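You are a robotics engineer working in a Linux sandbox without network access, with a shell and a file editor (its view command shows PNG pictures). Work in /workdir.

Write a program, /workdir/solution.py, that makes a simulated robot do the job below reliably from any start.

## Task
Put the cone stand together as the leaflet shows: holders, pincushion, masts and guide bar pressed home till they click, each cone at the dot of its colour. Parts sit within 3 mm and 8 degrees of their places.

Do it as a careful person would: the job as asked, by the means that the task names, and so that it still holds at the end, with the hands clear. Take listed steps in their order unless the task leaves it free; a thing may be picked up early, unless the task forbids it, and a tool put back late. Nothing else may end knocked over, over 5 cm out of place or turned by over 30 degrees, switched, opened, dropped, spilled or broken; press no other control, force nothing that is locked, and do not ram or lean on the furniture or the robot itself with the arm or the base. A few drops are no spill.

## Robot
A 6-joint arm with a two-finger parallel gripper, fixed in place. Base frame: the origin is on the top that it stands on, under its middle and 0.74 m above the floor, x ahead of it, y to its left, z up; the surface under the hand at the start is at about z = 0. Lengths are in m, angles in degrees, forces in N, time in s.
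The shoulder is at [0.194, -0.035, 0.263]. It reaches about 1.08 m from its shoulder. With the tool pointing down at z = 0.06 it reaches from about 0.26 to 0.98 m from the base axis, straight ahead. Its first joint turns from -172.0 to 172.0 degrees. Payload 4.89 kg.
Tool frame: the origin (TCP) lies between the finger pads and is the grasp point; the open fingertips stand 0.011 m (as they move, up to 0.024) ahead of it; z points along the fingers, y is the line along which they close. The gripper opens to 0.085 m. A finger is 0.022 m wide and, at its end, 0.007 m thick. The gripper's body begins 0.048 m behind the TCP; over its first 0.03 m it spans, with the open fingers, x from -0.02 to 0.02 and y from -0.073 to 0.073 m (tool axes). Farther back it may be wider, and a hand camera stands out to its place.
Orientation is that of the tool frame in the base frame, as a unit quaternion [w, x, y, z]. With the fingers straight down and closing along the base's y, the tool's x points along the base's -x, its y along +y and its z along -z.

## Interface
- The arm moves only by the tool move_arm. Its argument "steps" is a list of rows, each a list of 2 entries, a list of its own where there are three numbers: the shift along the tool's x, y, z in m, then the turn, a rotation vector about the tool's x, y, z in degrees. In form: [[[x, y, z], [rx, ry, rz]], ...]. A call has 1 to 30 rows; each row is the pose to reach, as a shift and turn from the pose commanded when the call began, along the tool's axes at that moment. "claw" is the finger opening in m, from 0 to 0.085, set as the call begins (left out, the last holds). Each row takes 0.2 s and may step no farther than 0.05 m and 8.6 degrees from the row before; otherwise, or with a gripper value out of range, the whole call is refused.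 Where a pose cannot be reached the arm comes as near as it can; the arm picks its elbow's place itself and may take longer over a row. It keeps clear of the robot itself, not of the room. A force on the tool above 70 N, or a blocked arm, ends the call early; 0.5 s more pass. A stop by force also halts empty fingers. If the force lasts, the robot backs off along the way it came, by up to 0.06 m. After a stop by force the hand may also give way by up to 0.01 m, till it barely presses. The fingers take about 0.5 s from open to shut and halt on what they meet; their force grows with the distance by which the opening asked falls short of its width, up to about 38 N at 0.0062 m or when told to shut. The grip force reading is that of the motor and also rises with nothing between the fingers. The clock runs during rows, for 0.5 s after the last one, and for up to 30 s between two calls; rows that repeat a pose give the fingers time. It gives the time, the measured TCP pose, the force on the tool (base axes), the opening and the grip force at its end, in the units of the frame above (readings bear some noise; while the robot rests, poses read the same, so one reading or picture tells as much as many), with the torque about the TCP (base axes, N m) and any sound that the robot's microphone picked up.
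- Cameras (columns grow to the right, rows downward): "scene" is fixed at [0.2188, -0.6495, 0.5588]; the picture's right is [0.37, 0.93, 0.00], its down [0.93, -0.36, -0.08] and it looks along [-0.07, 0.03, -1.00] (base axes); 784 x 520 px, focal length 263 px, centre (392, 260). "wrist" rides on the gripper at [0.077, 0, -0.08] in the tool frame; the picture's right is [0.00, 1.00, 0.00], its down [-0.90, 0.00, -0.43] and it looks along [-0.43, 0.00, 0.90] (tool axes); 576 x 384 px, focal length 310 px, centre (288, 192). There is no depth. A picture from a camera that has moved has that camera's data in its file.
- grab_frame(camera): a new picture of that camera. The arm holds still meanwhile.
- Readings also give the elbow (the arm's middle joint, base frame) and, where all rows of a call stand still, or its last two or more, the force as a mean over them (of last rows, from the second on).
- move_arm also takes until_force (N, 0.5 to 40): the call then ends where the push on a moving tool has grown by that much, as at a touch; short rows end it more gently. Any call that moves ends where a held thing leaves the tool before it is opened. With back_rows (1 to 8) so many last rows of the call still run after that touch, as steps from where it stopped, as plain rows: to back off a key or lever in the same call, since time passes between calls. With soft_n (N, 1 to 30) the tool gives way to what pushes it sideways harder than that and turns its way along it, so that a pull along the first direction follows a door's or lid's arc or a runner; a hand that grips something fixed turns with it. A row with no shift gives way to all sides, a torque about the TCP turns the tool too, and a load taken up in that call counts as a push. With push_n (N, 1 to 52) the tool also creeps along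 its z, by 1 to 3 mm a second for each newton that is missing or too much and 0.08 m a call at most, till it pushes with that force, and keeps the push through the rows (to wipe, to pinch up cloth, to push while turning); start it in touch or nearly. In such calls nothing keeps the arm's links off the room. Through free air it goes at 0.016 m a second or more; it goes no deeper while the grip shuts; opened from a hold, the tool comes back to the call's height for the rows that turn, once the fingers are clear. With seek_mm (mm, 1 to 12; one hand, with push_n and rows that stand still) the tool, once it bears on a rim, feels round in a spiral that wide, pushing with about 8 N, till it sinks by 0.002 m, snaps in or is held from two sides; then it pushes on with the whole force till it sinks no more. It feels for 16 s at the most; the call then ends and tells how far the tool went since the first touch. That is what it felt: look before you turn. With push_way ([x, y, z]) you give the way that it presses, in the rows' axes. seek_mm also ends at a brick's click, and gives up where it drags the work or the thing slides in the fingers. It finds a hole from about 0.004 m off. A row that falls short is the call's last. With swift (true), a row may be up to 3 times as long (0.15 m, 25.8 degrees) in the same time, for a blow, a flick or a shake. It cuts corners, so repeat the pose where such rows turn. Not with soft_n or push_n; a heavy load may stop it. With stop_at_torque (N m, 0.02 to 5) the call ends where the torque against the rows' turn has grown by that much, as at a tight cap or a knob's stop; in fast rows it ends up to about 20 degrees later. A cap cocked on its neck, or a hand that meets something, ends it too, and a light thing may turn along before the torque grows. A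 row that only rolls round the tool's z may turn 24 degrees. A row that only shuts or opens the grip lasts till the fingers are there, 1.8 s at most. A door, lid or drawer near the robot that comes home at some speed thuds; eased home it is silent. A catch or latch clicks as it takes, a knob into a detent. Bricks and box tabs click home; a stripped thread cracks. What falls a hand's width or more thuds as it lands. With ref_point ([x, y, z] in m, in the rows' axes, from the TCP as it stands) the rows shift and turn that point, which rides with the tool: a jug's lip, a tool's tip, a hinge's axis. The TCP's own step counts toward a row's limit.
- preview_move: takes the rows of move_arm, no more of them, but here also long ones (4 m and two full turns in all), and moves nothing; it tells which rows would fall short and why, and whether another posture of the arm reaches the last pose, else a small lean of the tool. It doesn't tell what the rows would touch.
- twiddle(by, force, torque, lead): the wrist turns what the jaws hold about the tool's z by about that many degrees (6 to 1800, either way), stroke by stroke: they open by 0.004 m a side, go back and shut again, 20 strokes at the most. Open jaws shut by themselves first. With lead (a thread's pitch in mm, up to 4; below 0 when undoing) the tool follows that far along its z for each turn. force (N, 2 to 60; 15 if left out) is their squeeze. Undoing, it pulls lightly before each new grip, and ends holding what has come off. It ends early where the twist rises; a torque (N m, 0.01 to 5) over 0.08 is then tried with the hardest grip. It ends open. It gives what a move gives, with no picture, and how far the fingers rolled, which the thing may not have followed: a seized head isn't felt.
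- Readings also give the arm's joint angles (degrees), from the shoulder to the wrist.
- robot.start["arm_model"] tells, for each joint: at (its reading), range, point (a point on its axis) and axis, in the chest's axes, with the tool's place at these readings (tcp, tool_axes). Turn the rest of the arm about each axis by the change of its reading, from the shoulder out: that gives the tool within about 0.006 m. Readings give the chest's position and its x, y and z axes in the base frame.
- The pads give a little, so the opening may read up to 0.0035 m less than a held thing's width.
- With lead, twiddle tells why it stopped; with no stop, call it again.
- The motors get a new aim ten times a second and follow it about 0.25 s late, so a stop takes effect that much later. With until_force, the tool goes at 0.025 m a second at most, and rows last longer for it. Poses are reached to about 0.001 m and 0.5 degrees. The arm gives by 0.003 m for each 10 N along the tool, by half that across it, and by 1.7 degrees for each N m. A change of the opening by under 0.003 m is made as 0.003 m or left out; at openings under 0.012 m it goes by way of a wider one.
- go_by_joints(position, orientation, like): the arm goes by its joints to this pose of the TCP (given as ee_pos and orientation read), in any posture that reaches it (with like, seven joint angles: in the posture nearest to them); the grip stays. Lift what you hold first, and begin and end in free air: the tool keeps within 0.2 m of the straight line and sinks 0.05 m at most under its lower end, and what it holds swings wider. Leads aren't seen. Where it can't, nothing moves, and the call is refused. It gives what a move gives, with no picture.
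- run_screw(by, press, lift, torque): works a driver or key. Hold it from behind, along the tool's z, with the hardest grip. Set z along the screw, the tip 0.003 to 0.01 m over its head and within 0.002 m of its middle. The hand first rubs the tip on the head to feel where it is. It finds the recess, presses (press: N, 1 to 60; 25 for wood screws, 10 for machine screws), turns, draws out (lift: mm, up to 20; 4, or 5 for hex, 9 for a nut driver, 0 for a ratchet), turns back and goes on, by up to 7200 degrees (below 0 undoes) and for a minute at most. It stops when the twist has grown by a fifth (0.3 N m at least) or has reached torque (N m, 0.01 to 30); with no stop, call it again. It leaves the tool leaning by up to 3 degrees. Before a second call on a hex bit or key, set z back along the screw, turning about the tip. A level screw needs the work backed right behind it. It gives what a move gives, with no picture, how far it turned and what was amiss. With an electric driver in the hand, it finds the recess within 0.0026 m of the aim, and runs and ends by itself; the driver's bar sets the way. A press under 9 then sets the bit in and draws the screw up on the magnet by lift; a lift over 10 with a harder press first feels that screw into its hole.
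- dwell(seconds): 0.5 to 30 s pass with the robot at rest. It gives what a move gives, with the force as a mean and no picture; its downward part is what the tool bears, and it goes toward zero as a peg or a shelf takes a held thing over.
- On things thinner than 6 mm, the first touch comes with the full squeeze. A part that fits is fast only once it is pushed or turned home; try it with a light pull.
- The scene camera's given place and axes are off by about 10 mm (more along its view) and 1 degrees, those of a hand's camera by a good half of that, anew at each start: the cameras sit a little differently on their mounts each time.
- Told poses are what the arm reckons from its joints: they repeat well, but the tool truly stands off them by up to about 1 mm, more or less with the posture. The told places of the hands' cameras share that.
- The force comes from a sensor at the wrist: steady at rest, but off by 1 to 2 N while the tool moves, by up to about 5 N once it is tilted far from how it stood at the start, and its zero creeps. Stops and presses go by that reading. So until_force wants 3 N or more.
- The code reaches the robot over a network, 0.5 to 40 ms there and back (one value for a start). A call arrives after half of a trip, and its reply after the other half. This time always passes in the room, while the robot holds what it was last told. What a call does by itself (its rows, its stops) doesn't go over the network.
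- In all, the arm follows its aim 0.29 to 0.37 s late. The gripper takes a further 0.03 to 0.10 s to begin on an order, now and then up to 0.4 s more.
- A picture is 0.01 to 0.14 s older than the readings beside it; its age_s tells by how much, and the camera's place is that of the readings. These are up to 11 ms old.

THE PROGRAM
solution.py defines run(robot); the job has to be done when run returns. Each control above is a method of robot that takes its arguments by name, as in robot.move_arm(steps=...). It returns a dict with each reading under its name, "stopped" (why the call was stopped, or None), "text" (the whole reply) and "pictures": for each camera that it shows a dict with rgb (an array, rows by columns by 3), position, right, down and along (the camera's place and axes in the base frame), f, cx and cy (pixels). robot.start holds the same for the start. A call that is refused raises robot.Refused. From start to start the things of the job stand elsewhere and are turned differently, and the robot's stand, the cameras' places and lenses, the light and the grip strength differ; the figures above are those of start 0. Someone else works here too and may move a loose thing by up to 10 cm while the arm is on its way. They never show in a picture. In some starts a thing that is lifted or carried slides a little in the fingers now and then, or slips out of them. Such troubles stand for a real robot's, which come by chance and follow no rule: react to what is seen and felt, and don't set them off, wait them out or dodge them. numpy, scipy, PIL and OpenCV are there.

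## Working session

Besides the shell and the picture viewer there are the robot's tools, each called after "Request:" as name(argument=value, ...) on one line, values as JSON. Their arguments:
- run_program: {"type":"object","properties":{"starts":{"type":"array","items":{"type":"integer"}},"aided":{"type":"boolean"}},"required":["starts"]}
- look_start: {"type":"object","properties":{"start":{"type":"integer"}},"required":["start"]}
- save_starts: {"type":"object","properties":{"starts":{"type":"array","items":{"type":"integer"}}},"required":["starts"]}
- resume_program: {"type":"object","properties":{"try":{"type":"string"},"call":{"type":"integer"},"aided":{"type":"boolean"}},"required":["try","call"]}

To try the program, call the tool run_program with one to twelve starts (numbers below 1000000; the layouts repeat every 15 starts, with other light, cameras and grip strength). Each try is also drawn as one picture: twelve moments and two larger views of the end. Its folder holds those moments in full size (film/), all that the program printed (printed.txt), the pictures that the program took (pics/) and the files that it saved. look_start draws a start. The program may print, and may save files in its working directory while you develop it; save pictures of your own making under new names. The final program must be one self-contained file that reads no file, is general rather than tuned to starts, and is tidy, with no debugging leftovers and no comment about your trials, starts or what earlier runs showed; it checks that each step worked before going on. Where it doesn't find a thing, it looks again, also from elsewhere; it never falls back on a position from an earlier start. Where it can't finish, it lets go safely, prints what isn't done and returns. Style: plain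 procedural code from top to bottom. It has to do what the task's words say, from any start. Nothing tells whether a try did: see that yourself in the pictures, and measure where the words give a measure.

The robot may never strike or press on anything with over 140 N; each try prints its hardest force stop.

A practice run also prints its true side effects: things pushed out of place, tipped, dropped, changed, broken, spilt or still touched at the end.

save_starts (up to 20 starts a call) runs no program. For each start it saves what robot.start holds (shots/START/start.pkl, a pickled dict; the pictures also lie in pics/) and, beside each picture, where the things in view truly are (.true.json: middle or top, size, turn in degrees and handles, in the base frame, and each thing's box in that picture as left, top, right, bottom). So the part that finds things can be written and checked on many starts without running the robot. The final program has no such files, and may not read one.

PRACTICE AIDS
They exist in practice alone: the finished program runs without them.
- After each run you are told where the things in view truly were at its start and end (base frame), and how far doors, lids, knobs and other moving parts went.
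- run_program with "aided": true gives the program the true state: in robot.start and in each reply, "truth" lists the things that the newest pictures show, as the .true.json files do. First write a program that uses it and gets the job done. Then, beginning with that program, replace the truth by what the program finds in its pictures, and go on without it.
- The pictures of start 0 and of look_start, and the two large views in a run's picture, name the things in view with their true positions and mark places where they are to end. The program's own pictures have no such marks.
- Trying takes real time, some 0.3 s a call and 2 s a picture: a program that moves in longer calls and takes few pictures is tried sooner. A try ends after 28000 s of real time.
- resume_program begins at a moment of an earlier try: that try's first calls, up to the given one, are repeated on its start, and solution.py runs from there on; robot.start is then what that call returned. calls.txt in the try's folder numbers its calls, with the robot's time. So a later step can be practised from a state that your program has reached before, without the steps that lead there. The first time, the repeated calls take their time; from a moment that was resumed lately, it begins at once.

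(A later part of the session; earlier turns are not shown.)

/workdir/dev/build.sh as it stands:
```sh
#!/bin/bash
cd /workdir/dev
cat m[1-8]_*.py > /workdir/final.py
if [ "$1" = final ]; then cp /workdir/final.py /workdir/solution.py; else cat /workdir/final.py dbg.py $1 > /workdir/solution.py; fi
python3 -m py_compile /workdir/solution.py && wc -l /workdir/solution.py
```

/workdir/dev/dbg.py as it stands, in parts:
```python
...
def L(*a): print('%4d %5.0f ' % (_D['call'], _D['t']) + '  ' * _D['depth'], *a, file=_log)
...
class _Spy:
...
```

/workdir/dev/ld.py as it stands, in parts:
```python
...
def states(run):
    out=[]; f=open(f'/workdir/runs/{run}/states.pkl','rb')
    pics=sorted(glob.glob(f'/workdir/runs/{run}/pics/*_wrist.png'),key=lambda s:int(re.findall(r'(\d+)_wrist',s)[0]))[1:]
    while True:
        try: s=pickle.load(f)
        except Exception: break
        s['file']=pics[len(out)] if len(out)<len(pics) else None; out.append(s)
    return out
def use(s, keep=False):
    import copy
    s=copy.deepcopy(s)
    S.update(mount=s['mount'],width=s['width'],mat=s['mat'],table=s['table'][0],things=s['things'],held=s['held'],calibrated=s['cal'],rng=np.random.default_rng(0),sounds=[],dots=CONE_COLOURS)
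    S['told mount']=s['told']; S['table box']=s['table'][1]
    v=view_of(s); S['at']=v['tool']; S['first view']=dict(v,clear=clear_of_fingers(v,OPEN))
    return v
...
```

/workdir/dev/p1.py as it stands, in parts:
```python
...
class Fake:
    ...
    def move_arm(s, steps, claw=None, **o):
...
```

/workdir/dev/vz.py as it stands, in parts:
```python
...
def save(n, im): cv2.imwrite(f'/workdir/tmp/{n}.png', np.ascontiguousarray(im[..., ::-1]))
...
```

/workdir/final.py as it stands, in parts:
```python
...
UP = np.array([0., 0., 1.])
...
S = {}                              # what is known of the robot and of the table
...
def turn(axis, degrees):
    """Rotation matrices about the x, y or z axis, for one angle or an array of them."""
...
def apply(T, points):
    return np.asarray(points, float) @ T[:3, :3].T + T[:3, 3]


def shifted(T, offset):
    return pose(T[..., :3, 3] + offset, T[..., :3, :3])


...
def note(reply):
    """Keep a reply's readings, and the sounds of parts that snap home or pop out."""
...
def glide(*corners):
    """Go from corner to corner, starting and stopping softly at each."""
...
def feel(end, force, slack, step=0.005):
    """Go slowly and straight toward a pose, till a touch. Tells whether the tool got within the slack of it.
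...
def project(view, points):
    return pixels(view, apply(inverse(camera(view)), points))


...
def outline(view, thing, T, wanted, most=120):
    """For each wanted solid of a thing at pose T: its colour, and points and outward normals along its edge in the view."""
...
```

```bash
cd /workdir/dev; cat dbg.py ld.py lg.sh p1.py x1.py mont.py; ls ../runs
```

```text
# ======================= DEBUG WRAPPER (practice only)
import pickle, time as _time, sys as _sys
np.set_printoptions(suppress=True, linewidth=220, precision=4)
_log = open('log.txt', 'w', buffering=1); _st = open('states.pkl', 'wb'); _D = dict(call=0, truth=[], t=0, depth=0)
def L(*a): print('%4d %5.0f ' % (_D['call'], _D['t']) + '  ' * _D['depth'], *a, file=_log)
def _tname(t): return {'holder': 'cone holder', 'cone': t.get('colour', '') + ' overlock', 'base': 'stand base'}.get(t['shape'], t['shape'])
def _cmp(t, T=None):
    T = t['T'] if T is None else T
    if T is None: return 'T=None'
    m = apply(T, bounds(t['shape'])[1]); s = 'at %s tilt %.0f' % (np.round(m, 3), tilt_of(T))
    c = [u for u in _D['truth'] if _tname(t) in u['name']]
    if not c: return s
    u = min(c, key=lambda u: np.linalg.norm(m - u['centre']))
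    s += ' err %s tilt %.1f/%d' % (np.round((m - u['centre']) * 1000, 1), tilt_of(T), u['tilt'])
    if not is_round(t['shape']): s += ' yaw %.1f' % ((heading(T[:3, 0]) - u['yaw'] + 90) % 180 - 90)
    return s
class _Spy:
    def __init__(s, r): s.r = r; s.start = r.start; s.Refused = r.Refused
    def __getattr__(s, name):
        def call(**k):
            r = getattr(s.r, name)(**k); _D['call'] += 1; _D['t'] = r.get('time_s', _D['t'])
            if name == 'grab_frame':
                _D['truth'] = r.get('truth') or []
                pickle.dump(dict(call=_D['call'], mount=S['mount'], told=S['told mount'], width=S['width'], mat=S.get('mat'), table=(S.get('table'), S.get('table box')), things=S['things'], held=S['held'], truth=_D['truth'], cal=S['calibrated'],
                                 where=[f.f_code.co_name for f in _frames()], pic={k: v for k, v in r['pictures']['wrist'].items() if k != 'rgb'}), _st); _st.flush()
            else:
                o = {a: (np.round(b, 3).tolist() if a == 'push_way' else round(b, 4)) for a, b in k.items() if a != 'steps'}
                extra = [l[:150] for l in r['text'].split('\n') if l.startswith(('heard', 'out of', 'the tool went', 'stopped'))]
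                if o or extra: L('.', o, np.round(r['ee_pos'], 4), 'F', np.round(r['wrist_force'], 1), 'w', r['grip_width'], *[e.replace('the force on the tool changed by as much as was asked', 'touch').split('; the commanded')[0] for e in extra])
            return r
        return call
def _frames():
    f = _sys._getframe()
    while f:
        if not f.f_code.co_name.startswith(('_', 'call', 'wrapped', '<')): yield f
        f = f.f_back
def _wrap(name, pre=None, post=None):
    f = globals()[name]
    def wrapped(*a, **k):
        if pre: L(name, pre(*a))
        _D['depth'] += 1
        try: r = f(*a, **k)
        except Trouble as e:
            if not hasattr(e, 'told'): e.told = 1; L('TROUBLE in', name, e)
            raise
        finally: _D['depth'] -= 1
        if post: L(name, '->', post(r, *a))
        return r
    globals()[name] = wrapped
_nm = lambda p, *a: p['name']
_tl = lambda T: round(angle(T[:3, 2], -UP))
_wrap('advance', lambda p: '==== %s (failures %d)' % (p['name'], p['failures']))
_wrap('study', None, lambda r, p: p['name'] + ' ' + _cmp(p))
_wrap('survey', lambda *a: str(a))
_wrap('measure_base', None, lambda r, v: _cmp(named('base')) + ' marks %.2f' % support(named('base'), r, ['marks']) + ' mount %s' % ((S['mount'] - S['told mount'])[:3, 3] * 1000))
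_wrap('learn_table', None, lambda r, v: str(S['dots']) + ''.join('\n            %-12s %s' % (t['name'], _cmp(t).split(' err')[0]) for t in S['things'][1:]))
_wrap('take', lambda p, T, G, w, o: '%s tool tilt %d at %s open %.3f gap %.1f q %s' % (p['name'], _tl(T @ G), np.round(apply(G, UP * fingertip(w)) * 1000), o, 1000 * clearance(T @ G, o, [p])[0], np.round(joints(T @ G))))
_wrap('put_in', _nm, lambda r, p: 'done')
_wrap('put_down', _nm, lambda r, p, *a: _cmp(p).split(' err')[0])
_wrap('press', _nm)
_wrap('line_up', None, lambda r, p: 'home %s tilt %d' % (r[1][:3, 3], _tl(r[1])))
_wrap('in_place', None, lambda r, p, v: '%s %s support %.2f' % (p['name'], r, support(p, v)) + ' ' + _cmp(p))
_wrap('base_stayed', None, lambda r, v: '%s %s' % (r, _cmp(named('base'))) + ' xy %s' % (named('base')['T'][:2, 3] * 1000))
_wrap('free_hand', lambda: '')
_check_grip = check_grip
def check_grip(view):
    p = S['held']; g = p['grip']; _check_grip(view); d = p['grip'] @ inverse(g); c = bounds(p['shape'])[1]
    v = dict(view, clear=clear_of_fingers(view, S['width']), maps={})
    L('check_grip shift', np.round((apply(p['grip'], c) - apply(g, c)) * 1000, 1), 'turn', np.round(np.degrees(to_rotvec(d[:3, :3])), 1), 'support %.2f' % support(dict(p, T=view['tool'] @ p['grip']), [v]), _cmp(p, view['tool'] @ p['grip']))
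_run = run
def run(robot):
    t0 = _time.process_time()
    _run(_Spy(robot))
    print('calls', _D['call'], 'robot time', _D['t'], 'cpu %.0f' % (_time.process_time() - t0))
import sys, pickle, glob, re, time
sys.path.insert(0,'/workdir')
import numpy as np
np.set_printoptions(suppress=True, linewidth=200, precision=4)
exec(open('/workdir/final.py').read())
from PIL import Image
def states(run):
    out=[]; f=open(f'/workdir/runs/{run}/states.pkl','rb')
    pics=sorted(glob.glob(f'/workdir/runs/{run}/pics/*_wrist.png'),key=lambda s:int(re.findall(r'(\d+)_wrist',s)[0]))[1:]
    while True:
        try: s=pickle.load(f)
        except Exception: break
        s['file']=pics[len(out)] if len(out)<len(pics) else None; out.append(s)
    return out
def use(s, keep=False):
    import copy
    s=copy.deepcopy(s)
    S.update(mount=s['mount'],width=s['width'],mat=s['mat'],table=s['table'][0],things=s['things'],held=s['held'],calibrated=s['cal'],rng=np.random.default_rng(0),sounds=[],dots=CONE_COLOURS)
    S['told mount']=s['told']; S['table box']=s['table'][1]
    v=view_of(s); S['at']=v['tool']; S['first view']=dict(v,clear=clear_of_fingers(v,OPEN))
    return v
def view_of(s):
    return as_view(dict(s['pic'],rgb=np.array(Image.open(s['file']).convert('RGB'))),s['width'])
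#!/bin/bash
# lg.sh run from to
sed -E "s/np.int64//; s/, 'push_way': [^}]*//; s/ +/ /g" /workdir/runs/$1/log.txt | grep -v "^ [0-9]* [0-9]* \. {'claw': 0.0[0-9]*} [^a-z]*F [^a-z]*w [0-9.]*$" | awk -v a=${2:-0} -v b=${3:-99999} '$1+0>=a && $1+0<=b' | cut -c1-${4:-190}
from vz import *
import time, sys, glob
for f in sorted(glob.glob('/workdir/dev/m[1-8]_*.py')): exec(open(f).read())
np.set_printoptions(suppress=True, linewidth=200, precision=3)
class Fake:
    class Refused(Exception): pass
    def __init__(s, st): s.start = st; s.T = None; s.w = 0.085; s.calls = 0; s.rows = 0; s.worst = 1
    def move_arm(s, steps, claw=None, **o):
        T0 = S['at']; prev = T0; s.calls += 1; s.rows += len(steps); assert 1 <= len(steps) <= 30
        for sh, rv in steps:
            T = T0 @ pose(sh, from_rotvec(np.radians(rv)))
            d = np.linalg.norm(T[:3, 3] - prev[:3, 3]); a = np.degrees(np.linalg.norm(to_rotvec(prev[:3, :3].T @ T[:3, :3])))
            if d > 0.05 or a > 8.6: raise s.Refused('row %.3f %.1f' % (d, a))
            if not in_reach(T): print('   OUT', joints(T))
            prev = T
        if claw is not None: s.w = claw if claw > 0 or not S.get('gw') else S.pop('gw')
        q = Rotation.from_matrix(T[:3, :3]).as_quat()
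        return dict(ee_pos=T[:3, 3], orientation=[q[3], *q[:3]], grip_width=s.w, stopped=None, text='heard: snap' if o.get('push_n', 0) > 15 else '')
def truth(s):
    th = {}
    for c in ('scene', 'wrist'):
        for t in json.load(open(f'/workdir/shots/{s}/pics/000_{c}.true.json'))['things']: th[(t['name'], tuple(t['centre']))] = t
    return list(th.values())
def tname(t): return {'holder': 'cone holder', 'cone': t.get('colour', '') + ' overlock', 'base': 'stand base'}.get(t['shape'], t['shape'])
def setup(s, seed):
    rng = np.random.default_rng(seed); st = start(s); R = Fake(st); begin(R); S['calibrated'] = True; S['dots'] = CONE_COLOURS
    sc = as_view(st['pictures']['scene']); S['mat'] = mat_hue([sc]); note_table([sc])
    if s in STARTS:
        d = data(s); V = [as_view(l['pic'], l['width']) for l in d['log'][:8]]; S['mat'] = mat_hue(V); note_table(V)
    else:
        d = data(1 if s == 11 else 0); V = [as_view(l['pic'], l['width']) for l in d['log'][:8]]; S['mat'] = mat_hue(V); note_table(V)
    tr = truth(s); ref = truth(1 if s in (1, 11) else 0)
    for t in S['things'][1:]:
        if t['name'] == 'board': continue
        c = [u for u in tr if tname(t) in u['name']] or [u for u in ref if tname(t) in u['name']]
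        u = c[0]
        if u in tr: tr.remove(u)
        Rm = turn('z', rng.uniform(0, 360) if u['tilt'] else u['yaw']) @ turn('y', u['tilt'])
        if t['shape'] == 'leaflet': Rm = turn('z', u['yaw']) @ turn('x', 63)
        t['T'] = pose(np.array(u['centre']) - Rm @ bounds(t['shape'])[1], Rm)
    b1, b2 = [t for t in S['things'] if t['name'] == 'board']; bar = named('guide bar')['T']
    b2['shape'] = 'mast board'; out = bar[:3, 1] * np.sign(bar[:3, 1] @ (middle(named('lower mast')) - bar[:3, 3]))
    b2['T'] = pose((bar[:3, 3] + out * 0.09) * [1, 1, 0], bar[:3, :3])
    b1['T'] = pose([0.26, -0.765, 0], turn('z', 90)) if s not in (1, 11) else pose([0.18, 0.29, 0])
    return R
study = lambda part: None
look = lambda: None
check_grip = lambda v: None
base_stayed = lambda v: True
in_place = lambda p, v: True
fit = lambda *a, **k: None
support = lambda *a: 1
_take, _put_in, _put_down = take, put_in, put_down
def tl(T): return round(angle(T[:3, 2], -UP))
def take(part, T, G, width, opening):
    S['gw'] = width; P = T @ G
    S['line'] = '%-11s t%3d pick %2d roll %2d gap %4.1f at %s op %.0f' % (part['name'], tilt_of(T), tl(P), np.degrees(np.arcsin(abs(P[2, 1]))), 1000 * min(clearance(P, o, [part])[0] for o in (width, opening)), np.round(apply(G, UP * fingertip(width)) * 1000), (opening - width) * 500)
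    _take(part, T, G, width, opening)
_let_go = let_go
def let_go(o):
    if S['held']:
        g = 1000 * clearance(S['at'], o, [])[0]
        if VERB or g < 9 or tl(S['at']) > 0 or 'pick  0' not in S['line']: print('  ', S['line'], '-> %2d gap %.1f tilt %d' % (tl(S['at']), g, tilt_of(S['at'] @ S['held']['grip'])))
    held = S['held']; _let_go(o)
    if held and S.pop('down', 0): held['T'] = shifted(held['T'], 0.004 * UP)
def put_down(*a):
    S['down'] = 1; _put_down(*a)
VERB = False
if __name__ == '__main__':
  for s in [int(a) for a in sys.argv[1:]] or range(15):
    R = setup(s, s); t0 = time.time(); print('start', s)
    assemble(); stand_clear()
    print('   left', [p['name'] for p in loose_parts()], 'calls', R.calls, 'rows', R.rows, '%.0f s' % (time.time() - t0))


def run(robot):
    R = _Spy(robot)
    S.clear(); S.update(robot=R, held=None, sounds=[]); note(robot.start)
    top = S['at'].copy()
    def rep(tag, r=None): L(tag, 'off', np.round((S['at'][:3, 3] - top[:3, 3]) * 1000, 1), r or '')
    def push(f):
        r = stay(3, push_n=f, push_way=(-S['at'][2, :3]).tolist()); return r
    r = push(24); rep('repro', r)
    R.grab_frame(camera='wrist') if False else robot.grab_frame(camera='wrist')
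    for yaw, opening, dx, dy in [(0, 0, 0, 0), (0, 0, 0.0004, 0.0005), (0, 0, -0.001, 0), (90, 0, 0, 0), (90, 0, 0.001, 0.0005), (35, 0, 0, 0), (35, 0, 0.0007, 0), (0, 0.004, 0, 0), (0, 0.004, 0.001, 0.0005), (90, 0.008, 0, 0), (90, 0.008, 0.0005, 0.001), (0, 0, 0.0004, -0.0005), (0, 0, 0.001, 0.0002)]:
        try:
            glide(pose(top[:3, 3] + 0.02 * UP, S['at'][:3, :3]))
            T = top @ pose([dx, dy, 0], turn('z', yaw))
            glide(shifted(T, 0.02 * UP)); stay(1, claw=opening); glide(shifted(T, 0.006 * UP))
            feel(shifted(T, -0.002 * UP), 4, 0.02)
            L('==== yaw', yaw, 'opening', opening, dx, dy)
            for f in (10, 17, 24, 31, 38, 45):
                r = push(f)
                if r or S['at'][2, 3] < top[2, 3] - 0.004: rep('STOP', r); break
        except Trouble as e: L('trouble', e)
import sys
from PIL import Image
out, sc, cols = sys.argv[1], float(sys.argv[2]), int(sys.argv[3]); fs = sys.argv[4:]
ims = [Image.open(f).convert('RGB') for f in fs]
ims = [i.resize((int(i.width*sc), int(i.height*sc)), Image.LANCZOS) for i in ims]
w = max(i.width for i in ims); h = max(i.height for i in ims)
W = Image.new('RGB', (w*cols, h*((len(ims)+cols-1)//cols)))
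for k, i in enumerate(ims): W.paste(i, (k % cols*w, k//cols*h))
W.save(out)
002_start1
003_start0
004_start0
005_start1
006_start1
007_start0
007_start1
007_start14
008_start0
008_start1
008_start12
008_start13
008_start14
008_start3
008_start6
008_start7
009_start0
010_start0
011_start0
012_start2
013_start0
013_start1
013_start2
013_start6
014_start0
```

```bash
cd /workdir/dev; ./lg.sh 013_start0 395 470; ls ../runs/013_start0/pics | tail -30; ls ../runs/014_start0/pics | tail; ls ../runs/014_start0
```

```text
 399 858 study -> guide bar at [ 0.194 -0.122 0.022] tilt 0 err [-0.3 0.3 -2.2] tilt 0.0/0 yaw -0.5
 399 858 take guide bar tool tilt 30 at [69. 1. 13.] open 0.024 gap 4.1 q [-46. 9. 155. 137. 104. 65.]
 403 870 . {'until_force': 6} [ 0.2248 -0.0587 0.051 ] F [-0.8 0.4 -0.4] w 0.0228
 404 872 . {'claw': 0} [ 0.2248 -0.0587 0.0511] F [-0.9 0.6 0.1] w 0.0153
 405 873 put_in guide bar
 407 879 check_grip shift [-0.4 0. -1.3] turn [ 0.3 -0.3 0.1] support 0.49 at [ 0.349 -0.429 0.237] tilt 0 err [-1. -0.2 -1.5] tilt 0.3/1 yaw -0.0
 407 879 base_stayed -> True at [ 0.303 -0.446 0.043] tilt 0 err [0.2 0.2 0.7] tilt 0.0/0 yaw -0.3 xy [ 303.1748 -445.7587]
 408 883 line_up -> home [ 0.3331 -0.3604 0.2249] tilt 30
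 409 885 . {'until_force': 4} [ 0.333 -0.3603 0.2366] F [-1.3 2.3 -0.5] w 0.0153 stopped in row 7: touch
 410 885 check_grip shift [-0.1 -0. -0.2] turn [ 0.2 -0.2 -0. ] support 0.48 at [ 0.347 -0.429 0.208] tilt 1 err [-0.6 0.1 -0.7] tilt 0.6/1 yaw -0.5
 413 889 check_grip shift [ 0.1 -0. -0.1] turn [ 0.1 -0. 0. ] support 0.50 at [ 0.348 -0.429 0.237] tilt 0 err [-0.1 0.5 -1.1] tilt 0.3/1 yaw -0.5
 413 889 base_stayed -> True at [ 0.303 -0.446 0.043] tilt 0 err [0.2 0.2 0.7] tilt 0.0/0 yaw -0.3 xy [ 303.2444 -445.7879]
 414 893 line_up -> home [ 0.3331 -0.3606 0.2249] tilt 29
 415 894 . {'until_force': 4} [ 0.3331 -0.3606 0.2372] F [-1.4 1.6 0.1] w 0.0147 stopped in row 6: touch
 416 894 check_grip shift [-0.3 -0. 0.1] turn [ 0.1 -0.2 -0. ] support 0.49 at [ 0.348 -0.429 0.208] tilt 0 err [-0.4 -0.3 -0.6] tilt 0.4/1 yaw 0.5
 419 899 check_grip shift [ 0.1 0. -0.1] turn [ 0.2 0. -0. ] support 0.48 at [ 0.348 -0.429 0.236] tilt 0 err [-1. 0.1 -0.5] tilt 0.1/2 yaw -0.3
 419 899 base_stayed -> True at [ 0.303 -0.446 0.043] tilt 0 err [0.2 0.2 0.7] tilt 0.0/0 yaw -0.3 xy [ 303.2461 -445.7833]
 420 902 line_up -> home [ 0.3331 -0.3605 0.2252] tilt 29
 421 904 . {'until_force': 4} [ 0.3334 -0.3605 0.2384] F [-0.7 1.3 -0.2] w 0.0153 stopped in row 7: touch
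 422 904 check_grip shift [-0.1 -0.1 -0.4] turn [-0.3 -0.4 0.1] support 0.47 at [ 0.348 -0.429 0.21 ] tilt 1 err [-0.6 0.3 -1.3] tilt 0.6/3 yaw -0.1
 425 909 check_grip shift [-0.2 0. 0. ] turn [ 0. -0.3 -0. ] support 0.50 at [ 0.348 -0.429 0.236] tilt 0 err [-0.7 0.2 -1.2] tilt 0.2/2 yaw -0.0
 425 909 base_stayed -> True at [ 0.303 -0.446 0.043] tilt 0 err [0.2 0.2 0.7] tilt 0.0/0 yaw -0.3 xy [ 303.2352 -445.8253]
 426 912 line_up -> home [ 0.3334 -0.3603 0.2255] tilt 29
 427 914 . {'until_force': 4} [ 0.3325 -0.3608 0.2375] F [-1.1 0.3 -1.1] w 0.0147 stopped in row 7: touch
 428 914 check_grip shift [-0.1 0. 0.1] turn [-0.1 -0.1 -0. ] support 0.45 at [ 0.347 -0.43 0.208] tilt 0 err [-1.3 -0.6 -1. ] tilt 0.0/2 yaw 0.7
 431 918 check_grip shift [-0.2 0. 0.2] turn [ 0.1 -0. -0. ] support 0.50 at [ 0.348 -0.43 0.236] tilt 0 err [-0.4 -0.7 -1.5] tilt 0.1/3 yaw 0.7
 431 918 base_stayed -> True at [ 0.303 -0.446 0.043] tilt 0 err [0.2 0.1 0.7] tilt 0.0/0 yaw -0.3 xy [ 303.1907 -445.8919]
 432 922 line_up -> home [ 0.3334 -0.3602 0.2259] tilt 29
 433 924 . {'until_force': 4} [ 0.3332 -0.3603 0.2388] F [-1. 1.5 -1.5] w 0.006 stopped in row 7: touch
 434 924 check_grip shift [0. 0. 0.] turn [-0. -0. -0.] support 0.03 at [ 0.348 -0.429 0.21 ] tilt 0 err [-7. -2.9 -2.4] tilt 0.3/61 yaw -1.3
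 437 928 check_grip shift [0. 0. 0.] turn [-0. -0. -0.] support 0.02 at [ 0.348 -0.429 0.235] tilt 0 err [-7.4 -2.5 -2.5] tilt 0.3/61 yaw -1.3
 437 928 base_stayed -> True at [ 0.303 -0.446 0.043] tilt 0 err [0.2 0.2 0.7] tilt 0.0/0 yaw -0.3 xy [ 303.2423 -445.8281]
 438 931 line_up -> home [ 0.3335 -0.3601 0.2259] tilt 29
 439 934 . {'until_force': 4} [ 0.3336 -0.3599 0.2301] F [-0.7 2.1 -0.8] w 0.006 stopped in row 11: touch
 440 934 check_grip shift [0. 0. 0.] turn [-0. -0. -0.] support 0.04 at [ 0.348 -0.429 0.2 ] tilt 0 err [-7. -2.8 -3.6] tilt 0.3/62 yaw -1.3
 442 939 press guide bar
 443 940 . {'claw': 0} [ 0.3664 -0.3494 0.2912] F [-0.8 1.6 -1.2] w 0.0
 445 944 . {'until_force': 4} [ 0.3481 -0.4285 0.2371] F [-0.4 0.9 -0.3] w 0.0
 446 946 . {'push_n': 10} [ 0.3482 -0.4288 0.2349] F [-1.8 3.7 12.5] w 0.0
 447 947 . {'push_n': 10} [ 0.3482 -0.4288 0.2349] F [-1.6 3.2 10.1] w 0.0
 448 948 . {'push_n': 17} [ 0.3483 -0.4288 0.2349] F [-2.2 4.7 17.3] w 0.0
 449 950 . {'push_n': 24} [ 0.3483 -0.4289 0.2349] F [-3. 6.8 24.5] w 0.0
 450 951 . {'push_n': 31} [ 0.3483 -0.429 0.2348] F [-3.6 8.5 31.8] w 0.0
 451 953 press guide bar
 453 956 . {'until_force': 4} [ 0.3485 -0.4283 0.237 ] F [ 0. 2.2 -0.9] w 0.0
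 454 957 . {'push_n': 10} [ 0.3485 -0.4289 0.235 ] F [-2.5 4.9 14.3] w 0.0
 455 958 . {'push_n': 10} [ 0.3485 -0.4289 0.235 ] F [-2.1 4. 9.4] w 0.0
 456 960 . {'push_n': 17} [ 0.3485 -0.4289 0.235 ] F [-1.8 5.7 16.7] w 0.0
 457 961 . {'push_n': 24} [ 0.353 -0.4432 0.2518] F [-0.3 1.3 -2.1] w 0.0 stopped in row 2: the force on the tool passed its limit at 322 N (the readings are from after the stop)
 458 962 . {'push_n': 31} [ 0.3527 -0.4426 0.2343] F [-0.6 1.3 -1.2] w 0.0
 460 964 in_place -> guide bar False support 0.01 at [ 0.348 -0.429 0.196] tilt 0 err [-119.9 217.2 187.2] tilt 0.0/90 yaw 9.7
 465 972 in_place -> guide bar False support 0.02 at [ 0.348 -0.429 0.196] tilt 0 err [-119.9 217.2 187.2] tilt 0.0/90 yaw 9.7
 465 972 TROUBLE in put_in the guide bar is not home
 465 972 free_hand 
 465 972 advance ==== guide bar (failures 1)
 469 979 survey (array([ 0.3481, -0.4288, 0.1962]), 0.16, 4)
776_wrist.json
776_wrist.png
782_wrist.json
782_wrist.png
785_wrist.json
785_wrist.png
788_wrist.json
788_wrist.png
792_wrist.json
792_wrist.png
795_wrist.json
795_wrist.png
798_wrist.json
798_wrist.png
801_wrist.json
801_wrist.png
804_wrist.json
804_wrist.png
807_wrist.json
807_wrist.png
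810_wrist.json
810_wrist.png
813_wrist.json
813_wrist.png
816_wrist.json
816_wrist.png
827_wrist.json
827_wrist.png
830_wrist.json
830_wrist.png
509_wrist.json
509_wrist.png
calls.txt
film
film.png
log.txt
pics
printed.txt
solution.py
states.pkl
```

View /workdir/runs/014_start0/pics/509_wrist.png

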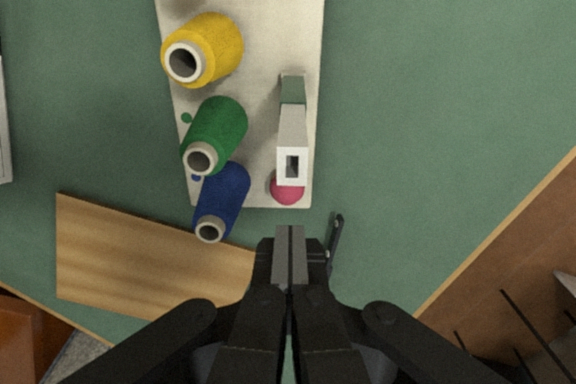

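```bash
cd /workdir/dev; ./lg.sh 013_start2 385 420; sed -n '395,402p' ../runs/013_start2/calls.txt | cut -c1-200; cat ../runs/013_start2/pics/*true.json 2>/dev/null | head -5; python3 - <<'E'
exec(open('ld.py').read())
st=states('013_start2')
s=st[-1]
for t in s['truth']: print(t)
E
```

```text
 389 826 study -> guide bar at [ 0.16 -0.191 0.023] tilt 0 err [ 0.4 -0.2 -0.7] tilt 0.0/0 yaw 0.0
 389 826 take guide bar tool tilt 10 at [68. 0. 10.] open 0.030 gap 16.7 q [-98. 10. 153. 152. 91. -3.]
 393 840 . {'until_force': 6} [ 0.1541 -0.2639 0.0526] F [-0.2 1.3 0.2] w 0.0304
 394 841 . {'claw': 0} [ 0.1541 -0.2639 0.0526] F [0. 1.6 0. ] w 0.0139
 395 842 put_in guide bar
 398 853 check_grip shift [ 0.3 -0.2 0.8] turn [-0.5 -0.2 0. ] support 0.60 at [ 0.343 -0.443 0.237] tilt 1 err [ 0.7 -0.6 -0.8] tilt 0.8/1 yaw 0.4
 398 853 base_stayed -> True at [ 0.313 -0.48 0.044] tilt 0 err [0.7 0.1 1.7] tilt 0.0/0 yaw 0.2 xy [ 312.7153 -479.8801]
 399 855 line_up -> home [ 0.3997 -0.4891 0.2268] tilt 10
 400 858 . {'until_force': 4} [ 0.3997 -0.4889 0.2281] F [0. 1.3 3.9] w 0.0139
 401 858 check_grip shift [ 0. -0. -0.] turn [0.3 0. 0.1] support 0.61 at [ 0.344 -0.443 0.199] tilt 0 err [ 0.7 -0.8 -0.2] tilt 0.1/1 yaw 0.3
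 403 861 press guide bar
 404 862 . {'claw': 0} [ 0.4091 -0.4957 0.2955] F [-1.1 1. -0.4] w 0.0
 406 866 . {'until_force': 4} [ 0.3435 -0.4427 0.2408] F [0.5 1.7 0.7] w 0.0 stopped in row 6: touch
 407 867 . {'push_n': 10} [ 0.3437 -0.4433 0.2407] F [ 0. 3.2 10.1] w 0.0
 408 868 . {'push_n': 17} [ 0.3437 -0.4434 0.2406] F [-0.7 5.4 17. ] w 0.0
 409 870 . {'push_n': 24} [ 0.3438 -0.4435 0.2405] F [-1.4 7.5 24.1] w 0.0
 410 871 . {'push_n': 31} [ 0.3436 -0.4432 0.2393] F [-1.9 8.7 28.8] w 0.0 heard: snap
 411 872 put_in -> done
395 841.8 s move_arm
396 850.6 s move_arm
397 853.4 s move_arm
398 853.4 s grab_frame
399 854.9 s move_arm
400 857.7 s move_arm
401 857.7 s grab_frame
402 858.8 s move_arm
{'name': 'cone stand base', 'centre': [0.312, -0.48, 0.042], 'size': [0.29, 0.145, 0.084], 'yaw': -40.0, 'tilt': 0, 'foot_top_z': [0.0, 0.084]}
{'name': 'red overlock cone', 'centre': [0.219, -0.431, 0.071], 'size': [0.052, 0.052, 0.098], 'yaw': -174.0, 'tilt': 0, 'foot_top_z': [0.022, 0.12]}
{'name': 'yellow overlock cone', 'centre': [0.272, -0.474, 0.071], 'size': [0.052, 0.052, 0.098], 'yaw': -177.0, 'tilt': 0, 'foot_top_z': [0.022, 0.12]}
{'name': 'green overlock cone', 'centre': [0.325, -0.519, 0.071], 'size': [0.052, 0.052, 0.098], 'yaw': 161.0, 'tilt': 0, 'foot_top_z': [0.022, 0.12]}
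{'name': 'blue overlock cone', 'centre': [0.378, -0.563, 0.071], 'size': [0.052, 0.052, 0.098], 'yaw': -83.0, 'tilt': 0, 'foot_top_z': [0.022, 0.12]}
{'name': 'cone holder', 'centre': [0.325, -0.519, 0.044], 'size': [0.034, 0.034, 0.044], 'yaw': -132.0, 'tilt': 0, 'foot_top_z': [0.022, 0.066]}
{'name': 'cone holder', 'centre': [0.219, -0.43, 0.044], 'size': [0.034, 0.034, 0.044], 'yaw': -140.0, 'tilt': 0, 'foot_top_z': [0.022, 0.066]}
{'name': 'cone holder', 'centre': [0.378, -0.563, 0.044], 'size': [0.034, 0.034, 0.044], 'yaw': -167.0, 'tilt': 0, 'foot_top_z': [0.022, 0.066]}
{'name': 'cone holder', 'centre': [0.272, -0.475, 0.045], 'size': [0.034, 0.034, 0.044], 'yaw': 174.0, 'tilt': 0, 'foot_top_z': [0.023, 0.067]}
{'name': 'green lower mast', 'centre': [0.343, -0.443, 0.074], 'size': [0.024, 0.018, 0.098], 'yaw': 140.0, 'tilt': 0, 'foot_top_z': [0.025, 0.123]}
{'name': 'white upper mast', 'centre': [0.343, -0.443, 0.152], 'size': [0.021, 0.015, 0.083], 'yaw': 141.0, 'tilt': 0, 'foot_top_z': [0.11, 0.193]}
{'name': 'thread guide bar', 'centre': [0.343, -0.442, 0.199], 'size': [0.2, 0.018, 0.035], 'yaw': 140.0, 'tilt': 1, 'foot_top_z': [0.181, 0.218]}
{'name': 'pink pincushion', 'centre': [0.417, -0.51, 0.044], 'size': [0.038, 0.038, 0.041], 'yaw': -117.0, 'tilt': 0, 'foot_top_z': [0.023, 0.064]}
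{'name': 'cone board', 'centre': [0.26, -0.765, 0.005], 'size': [0.21, 0.27, 0.009], 'yaw': 90.0, 'tilt': 0, 'foot_top_z': [0.0, 0.009]}
{'name': 'mast board', 'centre': [0.25, -0.199, 0.01], 'size': [0.21, 0.27, 0.019], 'yaw': 85.0, 'tilt': 0, 'foot_top_z': [0.0, 0.019]}
{'name': 'cone stand leaflet', 'centre': [-0.015, -0.48, 0.133], 'size': [0.42, 0.193, 0.265], 'yaw': 90.0, 'tilt': 0, 'foot_top_z': [0.0, 0.265]}
```

```bash
cd /workdir/dev; cat > x2.py <<'E'


def run(robot):
    R = _Spy(robot)
    S.clear(); S.update(robot=R, held=None, sounds=[]); note(robot.start)
    hover = S['at'].copy(); home = shifted(hover, -0.02 * UP); B = turn('z', 140)
    def rep(tag):
        t = [u for u in robot.grab_frame(camera='wrist')['truth'] if 'bar' in u['name']][0]
        L(tag, 'tool off', np.round(B.T @ (S['at'][:3, 3] - home[:3, 3]) * 1000, 1), 'bar', t['centre'], t['tilt'], t['yaw'], t['foot_top_z'])
    down = lambda: (-S['at'][2, :3]).tolist()
    rep('start')
    for push, dx, dy in [(3, 0, 0.0012), (3, 0.0015, -0.001), (3, -0.0015, -0.0015), (2, 0.001, 0.0015), (5, -0.001, 0.0015), (8, 0.001, -0.0015)]:
        try:
            off = B @ [dx, dy, 0]
            glide(shifted(hover, off))
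            L('==== push', push, dx, dy)
            feel(shifted(home, off + 0.004 * UP), 3, 0.012, 0.002)
            rep('touch')
            r = note(R.move_arm(steps=[[[0, 0, 0], [0, 0, 0]]] * 3, push_n=push, seek_mm=3, push_way=down()))
            L(r['text'][:300].replace('\n', ' | ') if 0 else '')
            rep('seek')
            glide(shifted(S['at'], UP * (hover[2, 3] - S['at'][2, 3])))
            rep('up')
        except Trouble as e: L('trouble', e)
E
./build.sh x2.py
```

```text
1542 /workdir/solution.py
```

Request:
resume_program(try="013_start2", call=399, aided=true)

```text
start 2: the program ran to its end; ended at 953 s after 43 calls; force stops 0; side effects: cs guide is still touched; picture: runs/015_start2/film.png
truly, at the start (base frame, m): cone stand base middle [0.312, -0.48, 0.042], turned -40.0 degrees; red overlock cone middle [0.16, -0.717, 0.058], turned 180.0 degrees; yellow overlock cone middle [0.235, -0.813, 0.058], turned 180.0 degrees; green overlock cone middle [0.16, -0.813, 0.058], turned 180.0 degrees; blue overlock cone middle [0.233, -0.693, 0.058], turned -93.0 degrees; cone holder middle [0.357, -0.819, 0.024], turned 54.0 degrees; cone holder middle [0.354, -0.75, 0.024], turned 134.0 degrees; cone holder middle [0.298, -0.831, 0.031], turned 180.0 degrees; cone holder middle [0.298, -0.699, 0.031], turned 180.0 degrees; green lower mast middle [0.23, -0.257, 0.055], turned 175.0 degrees; white upper mast middle [0.24, -0.138, 0.048], turned 175.0 degrees; thread guide bar middle [0.16, -0.191, 0.024], turned 85.0 degrees; pink pincushion middle [0.436, -0.211, 0.021], turned -105.0 degrees; cone stand leaflet middle [-0.015, -0.48, 0.133], turned 90.0 degrees; cone board middle [0.26, -0.765, 0.005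], turned 90.0 degrees
truly, at the end (base frame, m): cone stand base middle [0.314, -0.479, 0.042], turned -40.0 degrees; red overlock cone middle [0.221, -0.429, 0.071], turned -174.0 degrees; yellow overlock cone middle [0.274, -0.473, 0.071], turned -178.0 degrees; green overlock cone middle [0.327, -0.518, 0.071], turned 161.0 degrees; blue overlock cone middle [0.379, -0.562, 0.071], turned -83.0 degrees; cone holder middle [0.326, -0.518, 0.044], turned -133.0 degrees; cone holder middle [0.274, -0.473, 0.045], turned 174.0 degrees; green lower mast middle [0.345, -0.442, 0.074], turned 139.0 degrees; thread guide bar middle [0.345, -0.442, 0.215], turned 140.0 degrees; pink pincushion middle [0.419, -0.51, 0.044], turned -118.0 degrees; cone board middle [0.26, -0.765, 0.005], turned 90.0 degrees; mast board middle [0.25, -0.199, 0.01], turned 85.0 degrees; cone stand leaflet middle [-0.015, -0.48, 0.133], turned 90.0 degrees
```

```bash
cd /workdir/dev; ./lg.sh 015_start2 0 1000 330
```

```text
 0 0 start tool off [ 0. 0. 20.] bar [0.344, -0.444, 0.218] 1 140.0 [0.2, 0.236]
 1 856 ==== push 3 0 0.0012
 2 858 . {'until_force': 3} [ 0.3996 -0.49 0.2377] F [-0.7 2.3 0.3] w 0.0139 stopped in row 7: touch
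 2 858 touch tool off [ 0.5 0.6 11. ] bar [0.343, -0.443, 0.209] 1 140.0 [0.191, 0.227]
 3 877 . {'push_n': 3, 'seek_mm': 3} [ 0.4015 -0.4881 0.2299] F [-2.8 -3.4 0.2] w 0.0139 the tool went since the first touch: [0.0021, 0.0019, 0.0015]
 3 877 
 3 877 seek tool off [ 0.3 -2.1 3.2] bar [0.344, -0.441, 0.201] 1 140.0 [0.183, 0.22]
 4 878 up tool off [ 0. -4.4 19. ] bar [0.346, -0.439, 0.216] 2 140.0 [0.199, 0.234]
 5 880 ==== push 3 0.0015 -0.001
 6 882 . {'until_force': 3} [ 0.4003 -0.4884 0.2334] F [-0.6 0.7 -1. ] w 0.0139 stopped in row 9: touch
 6 882 touch tool off [ 1. -1.1 6.7] bar [0.343, -0.442, 0.203] 1 141.0 [0.184, 0.222]
 7 900 . {'push_n': 3, 'seek_mm': 3} [ 0.4006 -0.4909 0.2284] F [0.9 1.6 1.4] w 0.0139 the tool went since the first touch: [0.0005, -0.0024, -0.0021]
 7 900 
 7 900 seek tool off [-0.8 0.6 1.7] bar [0.344, -0.443, 0.2] 1 140.0 [0.181, 0.219]
 8 901 up tool off [-0.4 0.5 19.2] bar [0.344, -0.442, 0.217] 1 140.0 [0.199, 0.236]
 9 903 ==== push 3 -0.0015 -0.0015
 10 904 . {'until_force': 3} [ 0.4028 -0.4901 0.2412] F [0.1 0.9 1.2] w 0.0139 stopped in row 5: touch
 10 904 touch tool off [-2. -1.4 14.5] bar [0.346, -0.443, 0.211] 1 140.0 [0.192, 0.23]
 11 910 . {'push_n': 3, 'seek_mm': 3} [ 0.4021 -0.4893 0.2282] F [-0.3 1.6 0.9] w 0.0139 the tool went since the first touch: [-0.0009, 0.0008, -0.0127] stopped in row 3: it sank and bears again, or is held from two sides
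 11 910 
 11 910 seek tool off [-0.9 -1.6 1.5] bar [0.344, -0.443, 0.199] 0 141.0 [0.181, 0.217]
 12 912 up tool off [-0.7 -1.6 19.3] bar [0.344, -0.443, 0.217] 0 141.0 [0.199, 0.235]
 13 913 ==== push 2 0.001 0.0015
 14 914 . {'until_force': 3} [ 0.3986 -0.4902 0.2407] F [-0.4 1.4 1.2] w 0.0139 stopped in row 6: touch
 14 914 touch tool off [ 1.2 1.4 14. ] bar [0.342, -0.443, 0.211] 1 140.0 [0.192, 0.229]
 15 920 . {'push_n': 2, 'seek_mm': 3} [ 0.4005 -0.4898 0.229 ] F [-0.6 1.3 0.3] w 0.0139 the tool went since the first touch: [0.0015, 0.0009, -0.0113] stopped in row 3: it sank and bears again, or is held from two sides
 15 920 
 15 920 seek tool off [-0. -0.1 2.3] bar [0.344, -0.442, 0.199] 0 140.0 [0.181, 0.217]
 16 921 up tool off [-0.2 -0.1 20.2] bar [0.344, -0.442, 0.217] 0 140.0 [0.199, 0.235]
 17 922 ==== push 5 -0.001 0.0015
 18 924 . {'until_force': 3} [ 0.3997 -0.4916 0.241 ] F [0.4 1.7 0.9] w 0.0139 stopped in row 6: touch
 18 924 touch tool off [-0.6 1.8 14.3] bar [0.343, -0.445, 0.211] 1 140.0 [0.192, 0.23]
 19 929 . {'push_n': 5, 'seek_mm': 3} [ 0.4007 -0.4904 0.2283] F [-1.1 1.6 1. ] w 0.0139 the tool went since the first touch: [0.0011, 0.0014, -0.0125] stopped in row 3: it sank and bears again, or is held from two sides
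 19 929 
 19 929 seek tool off [-0.6 0.2 1.6] bar [0.344, -0.443, 0.199] 0 140.0 [0.181, 0.217]
 20 931 up tool off [-0.7 -0.2 19.4] bar [0.344, -0.443, 0.217] 0 140.0 [0.199, 0.235]
 21 932 ==== push 8 0.001 -0.0015
 22 934 . {'until_force': 3} [ 0.4007 -0.4887 0.2313] F [-0.1 0.6 0.3] w 0.0139 stopped in row 9: touch
 22 934 touch tool off [ 0.5 -1.1 4.6] bar [0.344, -0.442, 0.201] 1 140.0 [0.182, 0.22]
 23 952 . {'push_n': 8, 'seek_mm': 3} [ 0.4025 -0.4907 0.2272] F [0.8 1.8 6.9] w 0.0139 the tool went since the first touch: [0.0017, -0.002, -0.0013]
 23 952 
 23 952 seek tool off [-2.1 -0.7 0.5] bar [0.346, -0.442, 0.2] 1 140.0 [0.18, 0.219]
 24 953 up tool off [-1.4 -1. 16.3] bar [0.345, -0.442, 0.215] 1 140.0 [0.196, 0.235]
```

```bash
cd /workdir/dev; for r in 010_start0 011_start0 012_start2 013_start0 013_start1 013_start2 013_start6; do python3 - $r <<'E'
import re,sys,numpy as np
name=''
for l in open(f'/workdir/runs/{sys.argv[1]}/log.txt'):
    m=re.search(r'take (\w+ ?\w*) tool',l)
    if m: name=m[1]
    if 'slipped' in l: print(sys.argv[1],' '.join(l.split())[:100])
    m=re.search(r'check_grip shift \[(.*?)\] turn \[(.*?)\] support ([\d.]+).*err \[(.*?)\] tilt (\S+)',l)
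    if m:
        sh,tu,er=[np.array(m[k].split(),float) for k in (1,2,4)]
        if np.abs(sh).max()>2.5 or np.abs(tu).max()>3 or np.abs(er).max()>2.2: print(sys.argv[1],l.split()[0],name,sh,tu,m[3],'err',er,m[5])
E
done
```

```text
012_start2 46 128 TROUBLE in line_up the holder slipped out of the fingers
012_start2 195 421 TROUBLE in put_down the holder slipped out of the fingers
012_start2 434 guide bar [ 0.4 -0.   3. ] [-0.1 -2.4  0.2] 0.58 err [ 0.3 -0.7  0.3] 2.3/3
013_start0 145 holder [0.  0.2 0.5] [-0.2  0.2 -0. ] 0.57 err [ 0.3  0.7 -2.6] 0.4/0
013_start0 208 holder [-0.4  0.2 -0.1] [-0.1  0.4 -0. ] 0.57 err [ 0.7  0.4 -2.5] 0.8/1
013_start0 434 guide bar [0. 0. 0.] [-0. -0. -0.] 0.03 err [-7.  -2.9 -2.4] 0.3/61
013_start0 437 guide bar [0. 0. 0.] [-0. -0. -0.] 0.02 err [-7.4 -2.5 -2.5] 0.3/61
013_start0 440 guide bar [0. 0. 0.] [-0. -0. -0.] 0.04 err [-7.  -2.8 -3.6] 0.3/62
013_start0 562 guide bar [0. 0. 0.] [0. 0. 0.] 0.17 err [-2.5  0.3  0.3] 0.3/0
013_start0 571 guide bar [0. 0. 0.] [0. 0. 0.] 0.19 err [-2.6 -0.1 -0.4] 0.2/0
013_start0 586 guide bar [0. 0. 0.] [0. 0. 0.] 0.17 err [-2.4  0.3 -0.4] 0.3/0
013_start0 594 guide bar [0. 0. 0.] [0. 0. 0.] 0.16 err [ 0.7  0.5 -2.5] 90.2/90
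013_start0 612 guide bar [0.2 0.1 2.1] [ 0.1  0.  -0.3] 0.26 err [-3.1 -2.1  0.3] 0.3/1
013_start0 615 guide bar [-0.   0.3 -0.5] [-0.2 -0.  -0.3] 0.26 err [-3.3 -1.3 -0.6] 0.3/1
013_start0 618 guide bar [ 0.  -0.1  0.9] [-0.6 -0.4  0. ] 0.25 err [-4.2 -2.4 -0.5] 0.8/1
013_start0 621 guide bar [-0.   0.3 -0.4] [0.2 0.1 0.2] 0.27 err [-3.5 -2.3 -0.4] 0.4/1
013_start0 624 guide bar [0. 0. 0.] [-0.  0. -0.] 0.23 err [-3.7 -2.2  0.1] 0.3/1
013_start0 627 guide bar [0.1 0.  0.3] [-0.4 -0.5  0.1] 0.30 err [-3.7 -2.3 -0.3] 0.7/1
013_start0 630 guide bar [0. 0. 0.] [-0. -0. -0.] 0.21 err [-3.4 -1.6  0.2] 0.2/1
013_start0 633 guide bar [-0.   0.1 -0.1] [-0.1 -0.2  0.1] 0.25 err [-3.3 -2.2 -0.1] 0.4/1
013_start2 69 172 TROUBLE in line_up the holder slipped out of the fingers
013_start2 121 holder [-0.  -0.2  8.1] [ 0.5 -0.1 -0. ] 0.52 err [ 0.1 -0.4 -0.3] 0.8/1
013_start2 331 upper mast [-6.4 -0.1 14.6] [-0.6  1.9 -0.1] 0.45 err [  3.3  -2.1 -13.5] 2.0/0
013_start2 372 upper mast [ 1.3 -0.1  1.6] [-0.6  3.5 -0.2] 0.68 err [ 0.7 -0.7  1. ] 3.2/3
013_start6 113 279 TROUBLE in put_down the holder slipped out of the fingers
013_start6 136 holder [1.2 0.1 7. ] [ 0.2 18.2  0.2] 0.33 err [-3.1 -2.7 -5.4] 116.2/136
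013_start6 194 447 TROUBLE in line_up the holder slipped out of the fingers
013_start6 226 520 TROUBLE in put_down the holder slipped out of the fingers
013_start6 263 599 TROUBLE in line_up the holder slipped out of the fingers
013_start6 286 holder [0.4 0.3 1.5] [0.3 3.5 0.4] 0.45 err [ 1.1  0.8 -0.3] 10.7/10
013_start6 458 green cone [-0.6  0.  15.8] [-0.2 -5.  -0. ] 0.46 err [-0.7 -0.2  3. ] 5.2/0
013_start6 464 green cone [-0.1 -0.1  3.1] [ 0.6 -0.2 -0. ] 0.62 err [ 0.9 -0.7 -1. ] 0.5/0
013_start6 503 upper mast [-6.9  0.  14.7] [ 0.2 -1.7  0. ] 0.38 err [  0.6   1.  -16.8] 1.6/0
013_start6 606 upper mast [ 0.1 -0.1 -0.6] [-0.5  0.9 -0. ] 0.60 err [-7.1 11.6 -0.5] 91.1/89
013_start6 674 upper mast [0.3 0.  0. ] [-0.2  0.7  0.2] 0.58 err [-6.3 11.4 -0.3] 90.7/90
013_start6 691 upper mast [-0.1  0.  -0.7] [0.3 0.2 0.1] 0.29 err [-6.5 10.5 -1. ] 89.9/90
013_start6 861 upper mast [-0.   0.1 -1. ] [ 0.4 -0.1 -0. ] 0.34 err [-6.8 11.1 -1.5] 90.3/90
013_start6 1015 2046 TROUBLE in put_down the upper mast slipped out of the fingers
013_start6 1077 upper mast [-0.7  0.3 -0.6] [0.7 1.  0.2] 0.55 err [-6.8 11.2 -0.8] 91.5/89Traceback (most recent call last):
  File "<stdin>", line 3, in <module>
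FileNotFoundError: [Errno 2] No such file or directory: '/workdir/runs/010_start0/log.txt'
Traceback (most recent call last):
  File "<stdin>", line 3, in <module>
FileNotFoundError: [Errno 2] No such file or directory: '/workdir/runs/011_start0/log.txt'
```

```bash
cd /workdir/dev; cat > v1.py <<'E'
exec(open('ld.py').read())
def draw(v, things, box=None, sc=2):
    im=cv2.resize(v['rgb'].astype(np.uint8),None,fx=sc,fy=sc,interpolation=cv2.INTER_CUBIC)
    for t,col in things:
        for c,p,n in outline(v,t,t['T'],('solids','marks')):
            for u in project(v,apply(t['T'],p)): cv2.circle(im,tuple(np.rint((u+0.5)*sc-0.5).astype(int).tolist()),1,col,-1)
    if box: im=im[box[1]*sc:box[3]*sc,box[0]*sc:box[2]*sc]
    return im
def at(run,call): return [s for s in states(run) if s['call']==call][0]
if __name__=='__main__':
    ims=[]
    for run,call in (('013_start2',331),('013_start6',503),('013_start2',372),('013_start0',562),('013_start0',612)):
        s=at(run,call); v=use(s); p=S['held']
        ims.append(draw(v,[(dict(p,T=v['tool']@p['grip']),(255,0,0))],(188,60,388,330)))
    Image.fromarray(np.hstack(ims)).save('/tmp/a.png')
E
python3 v1.py
```

```text
(no output)
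```

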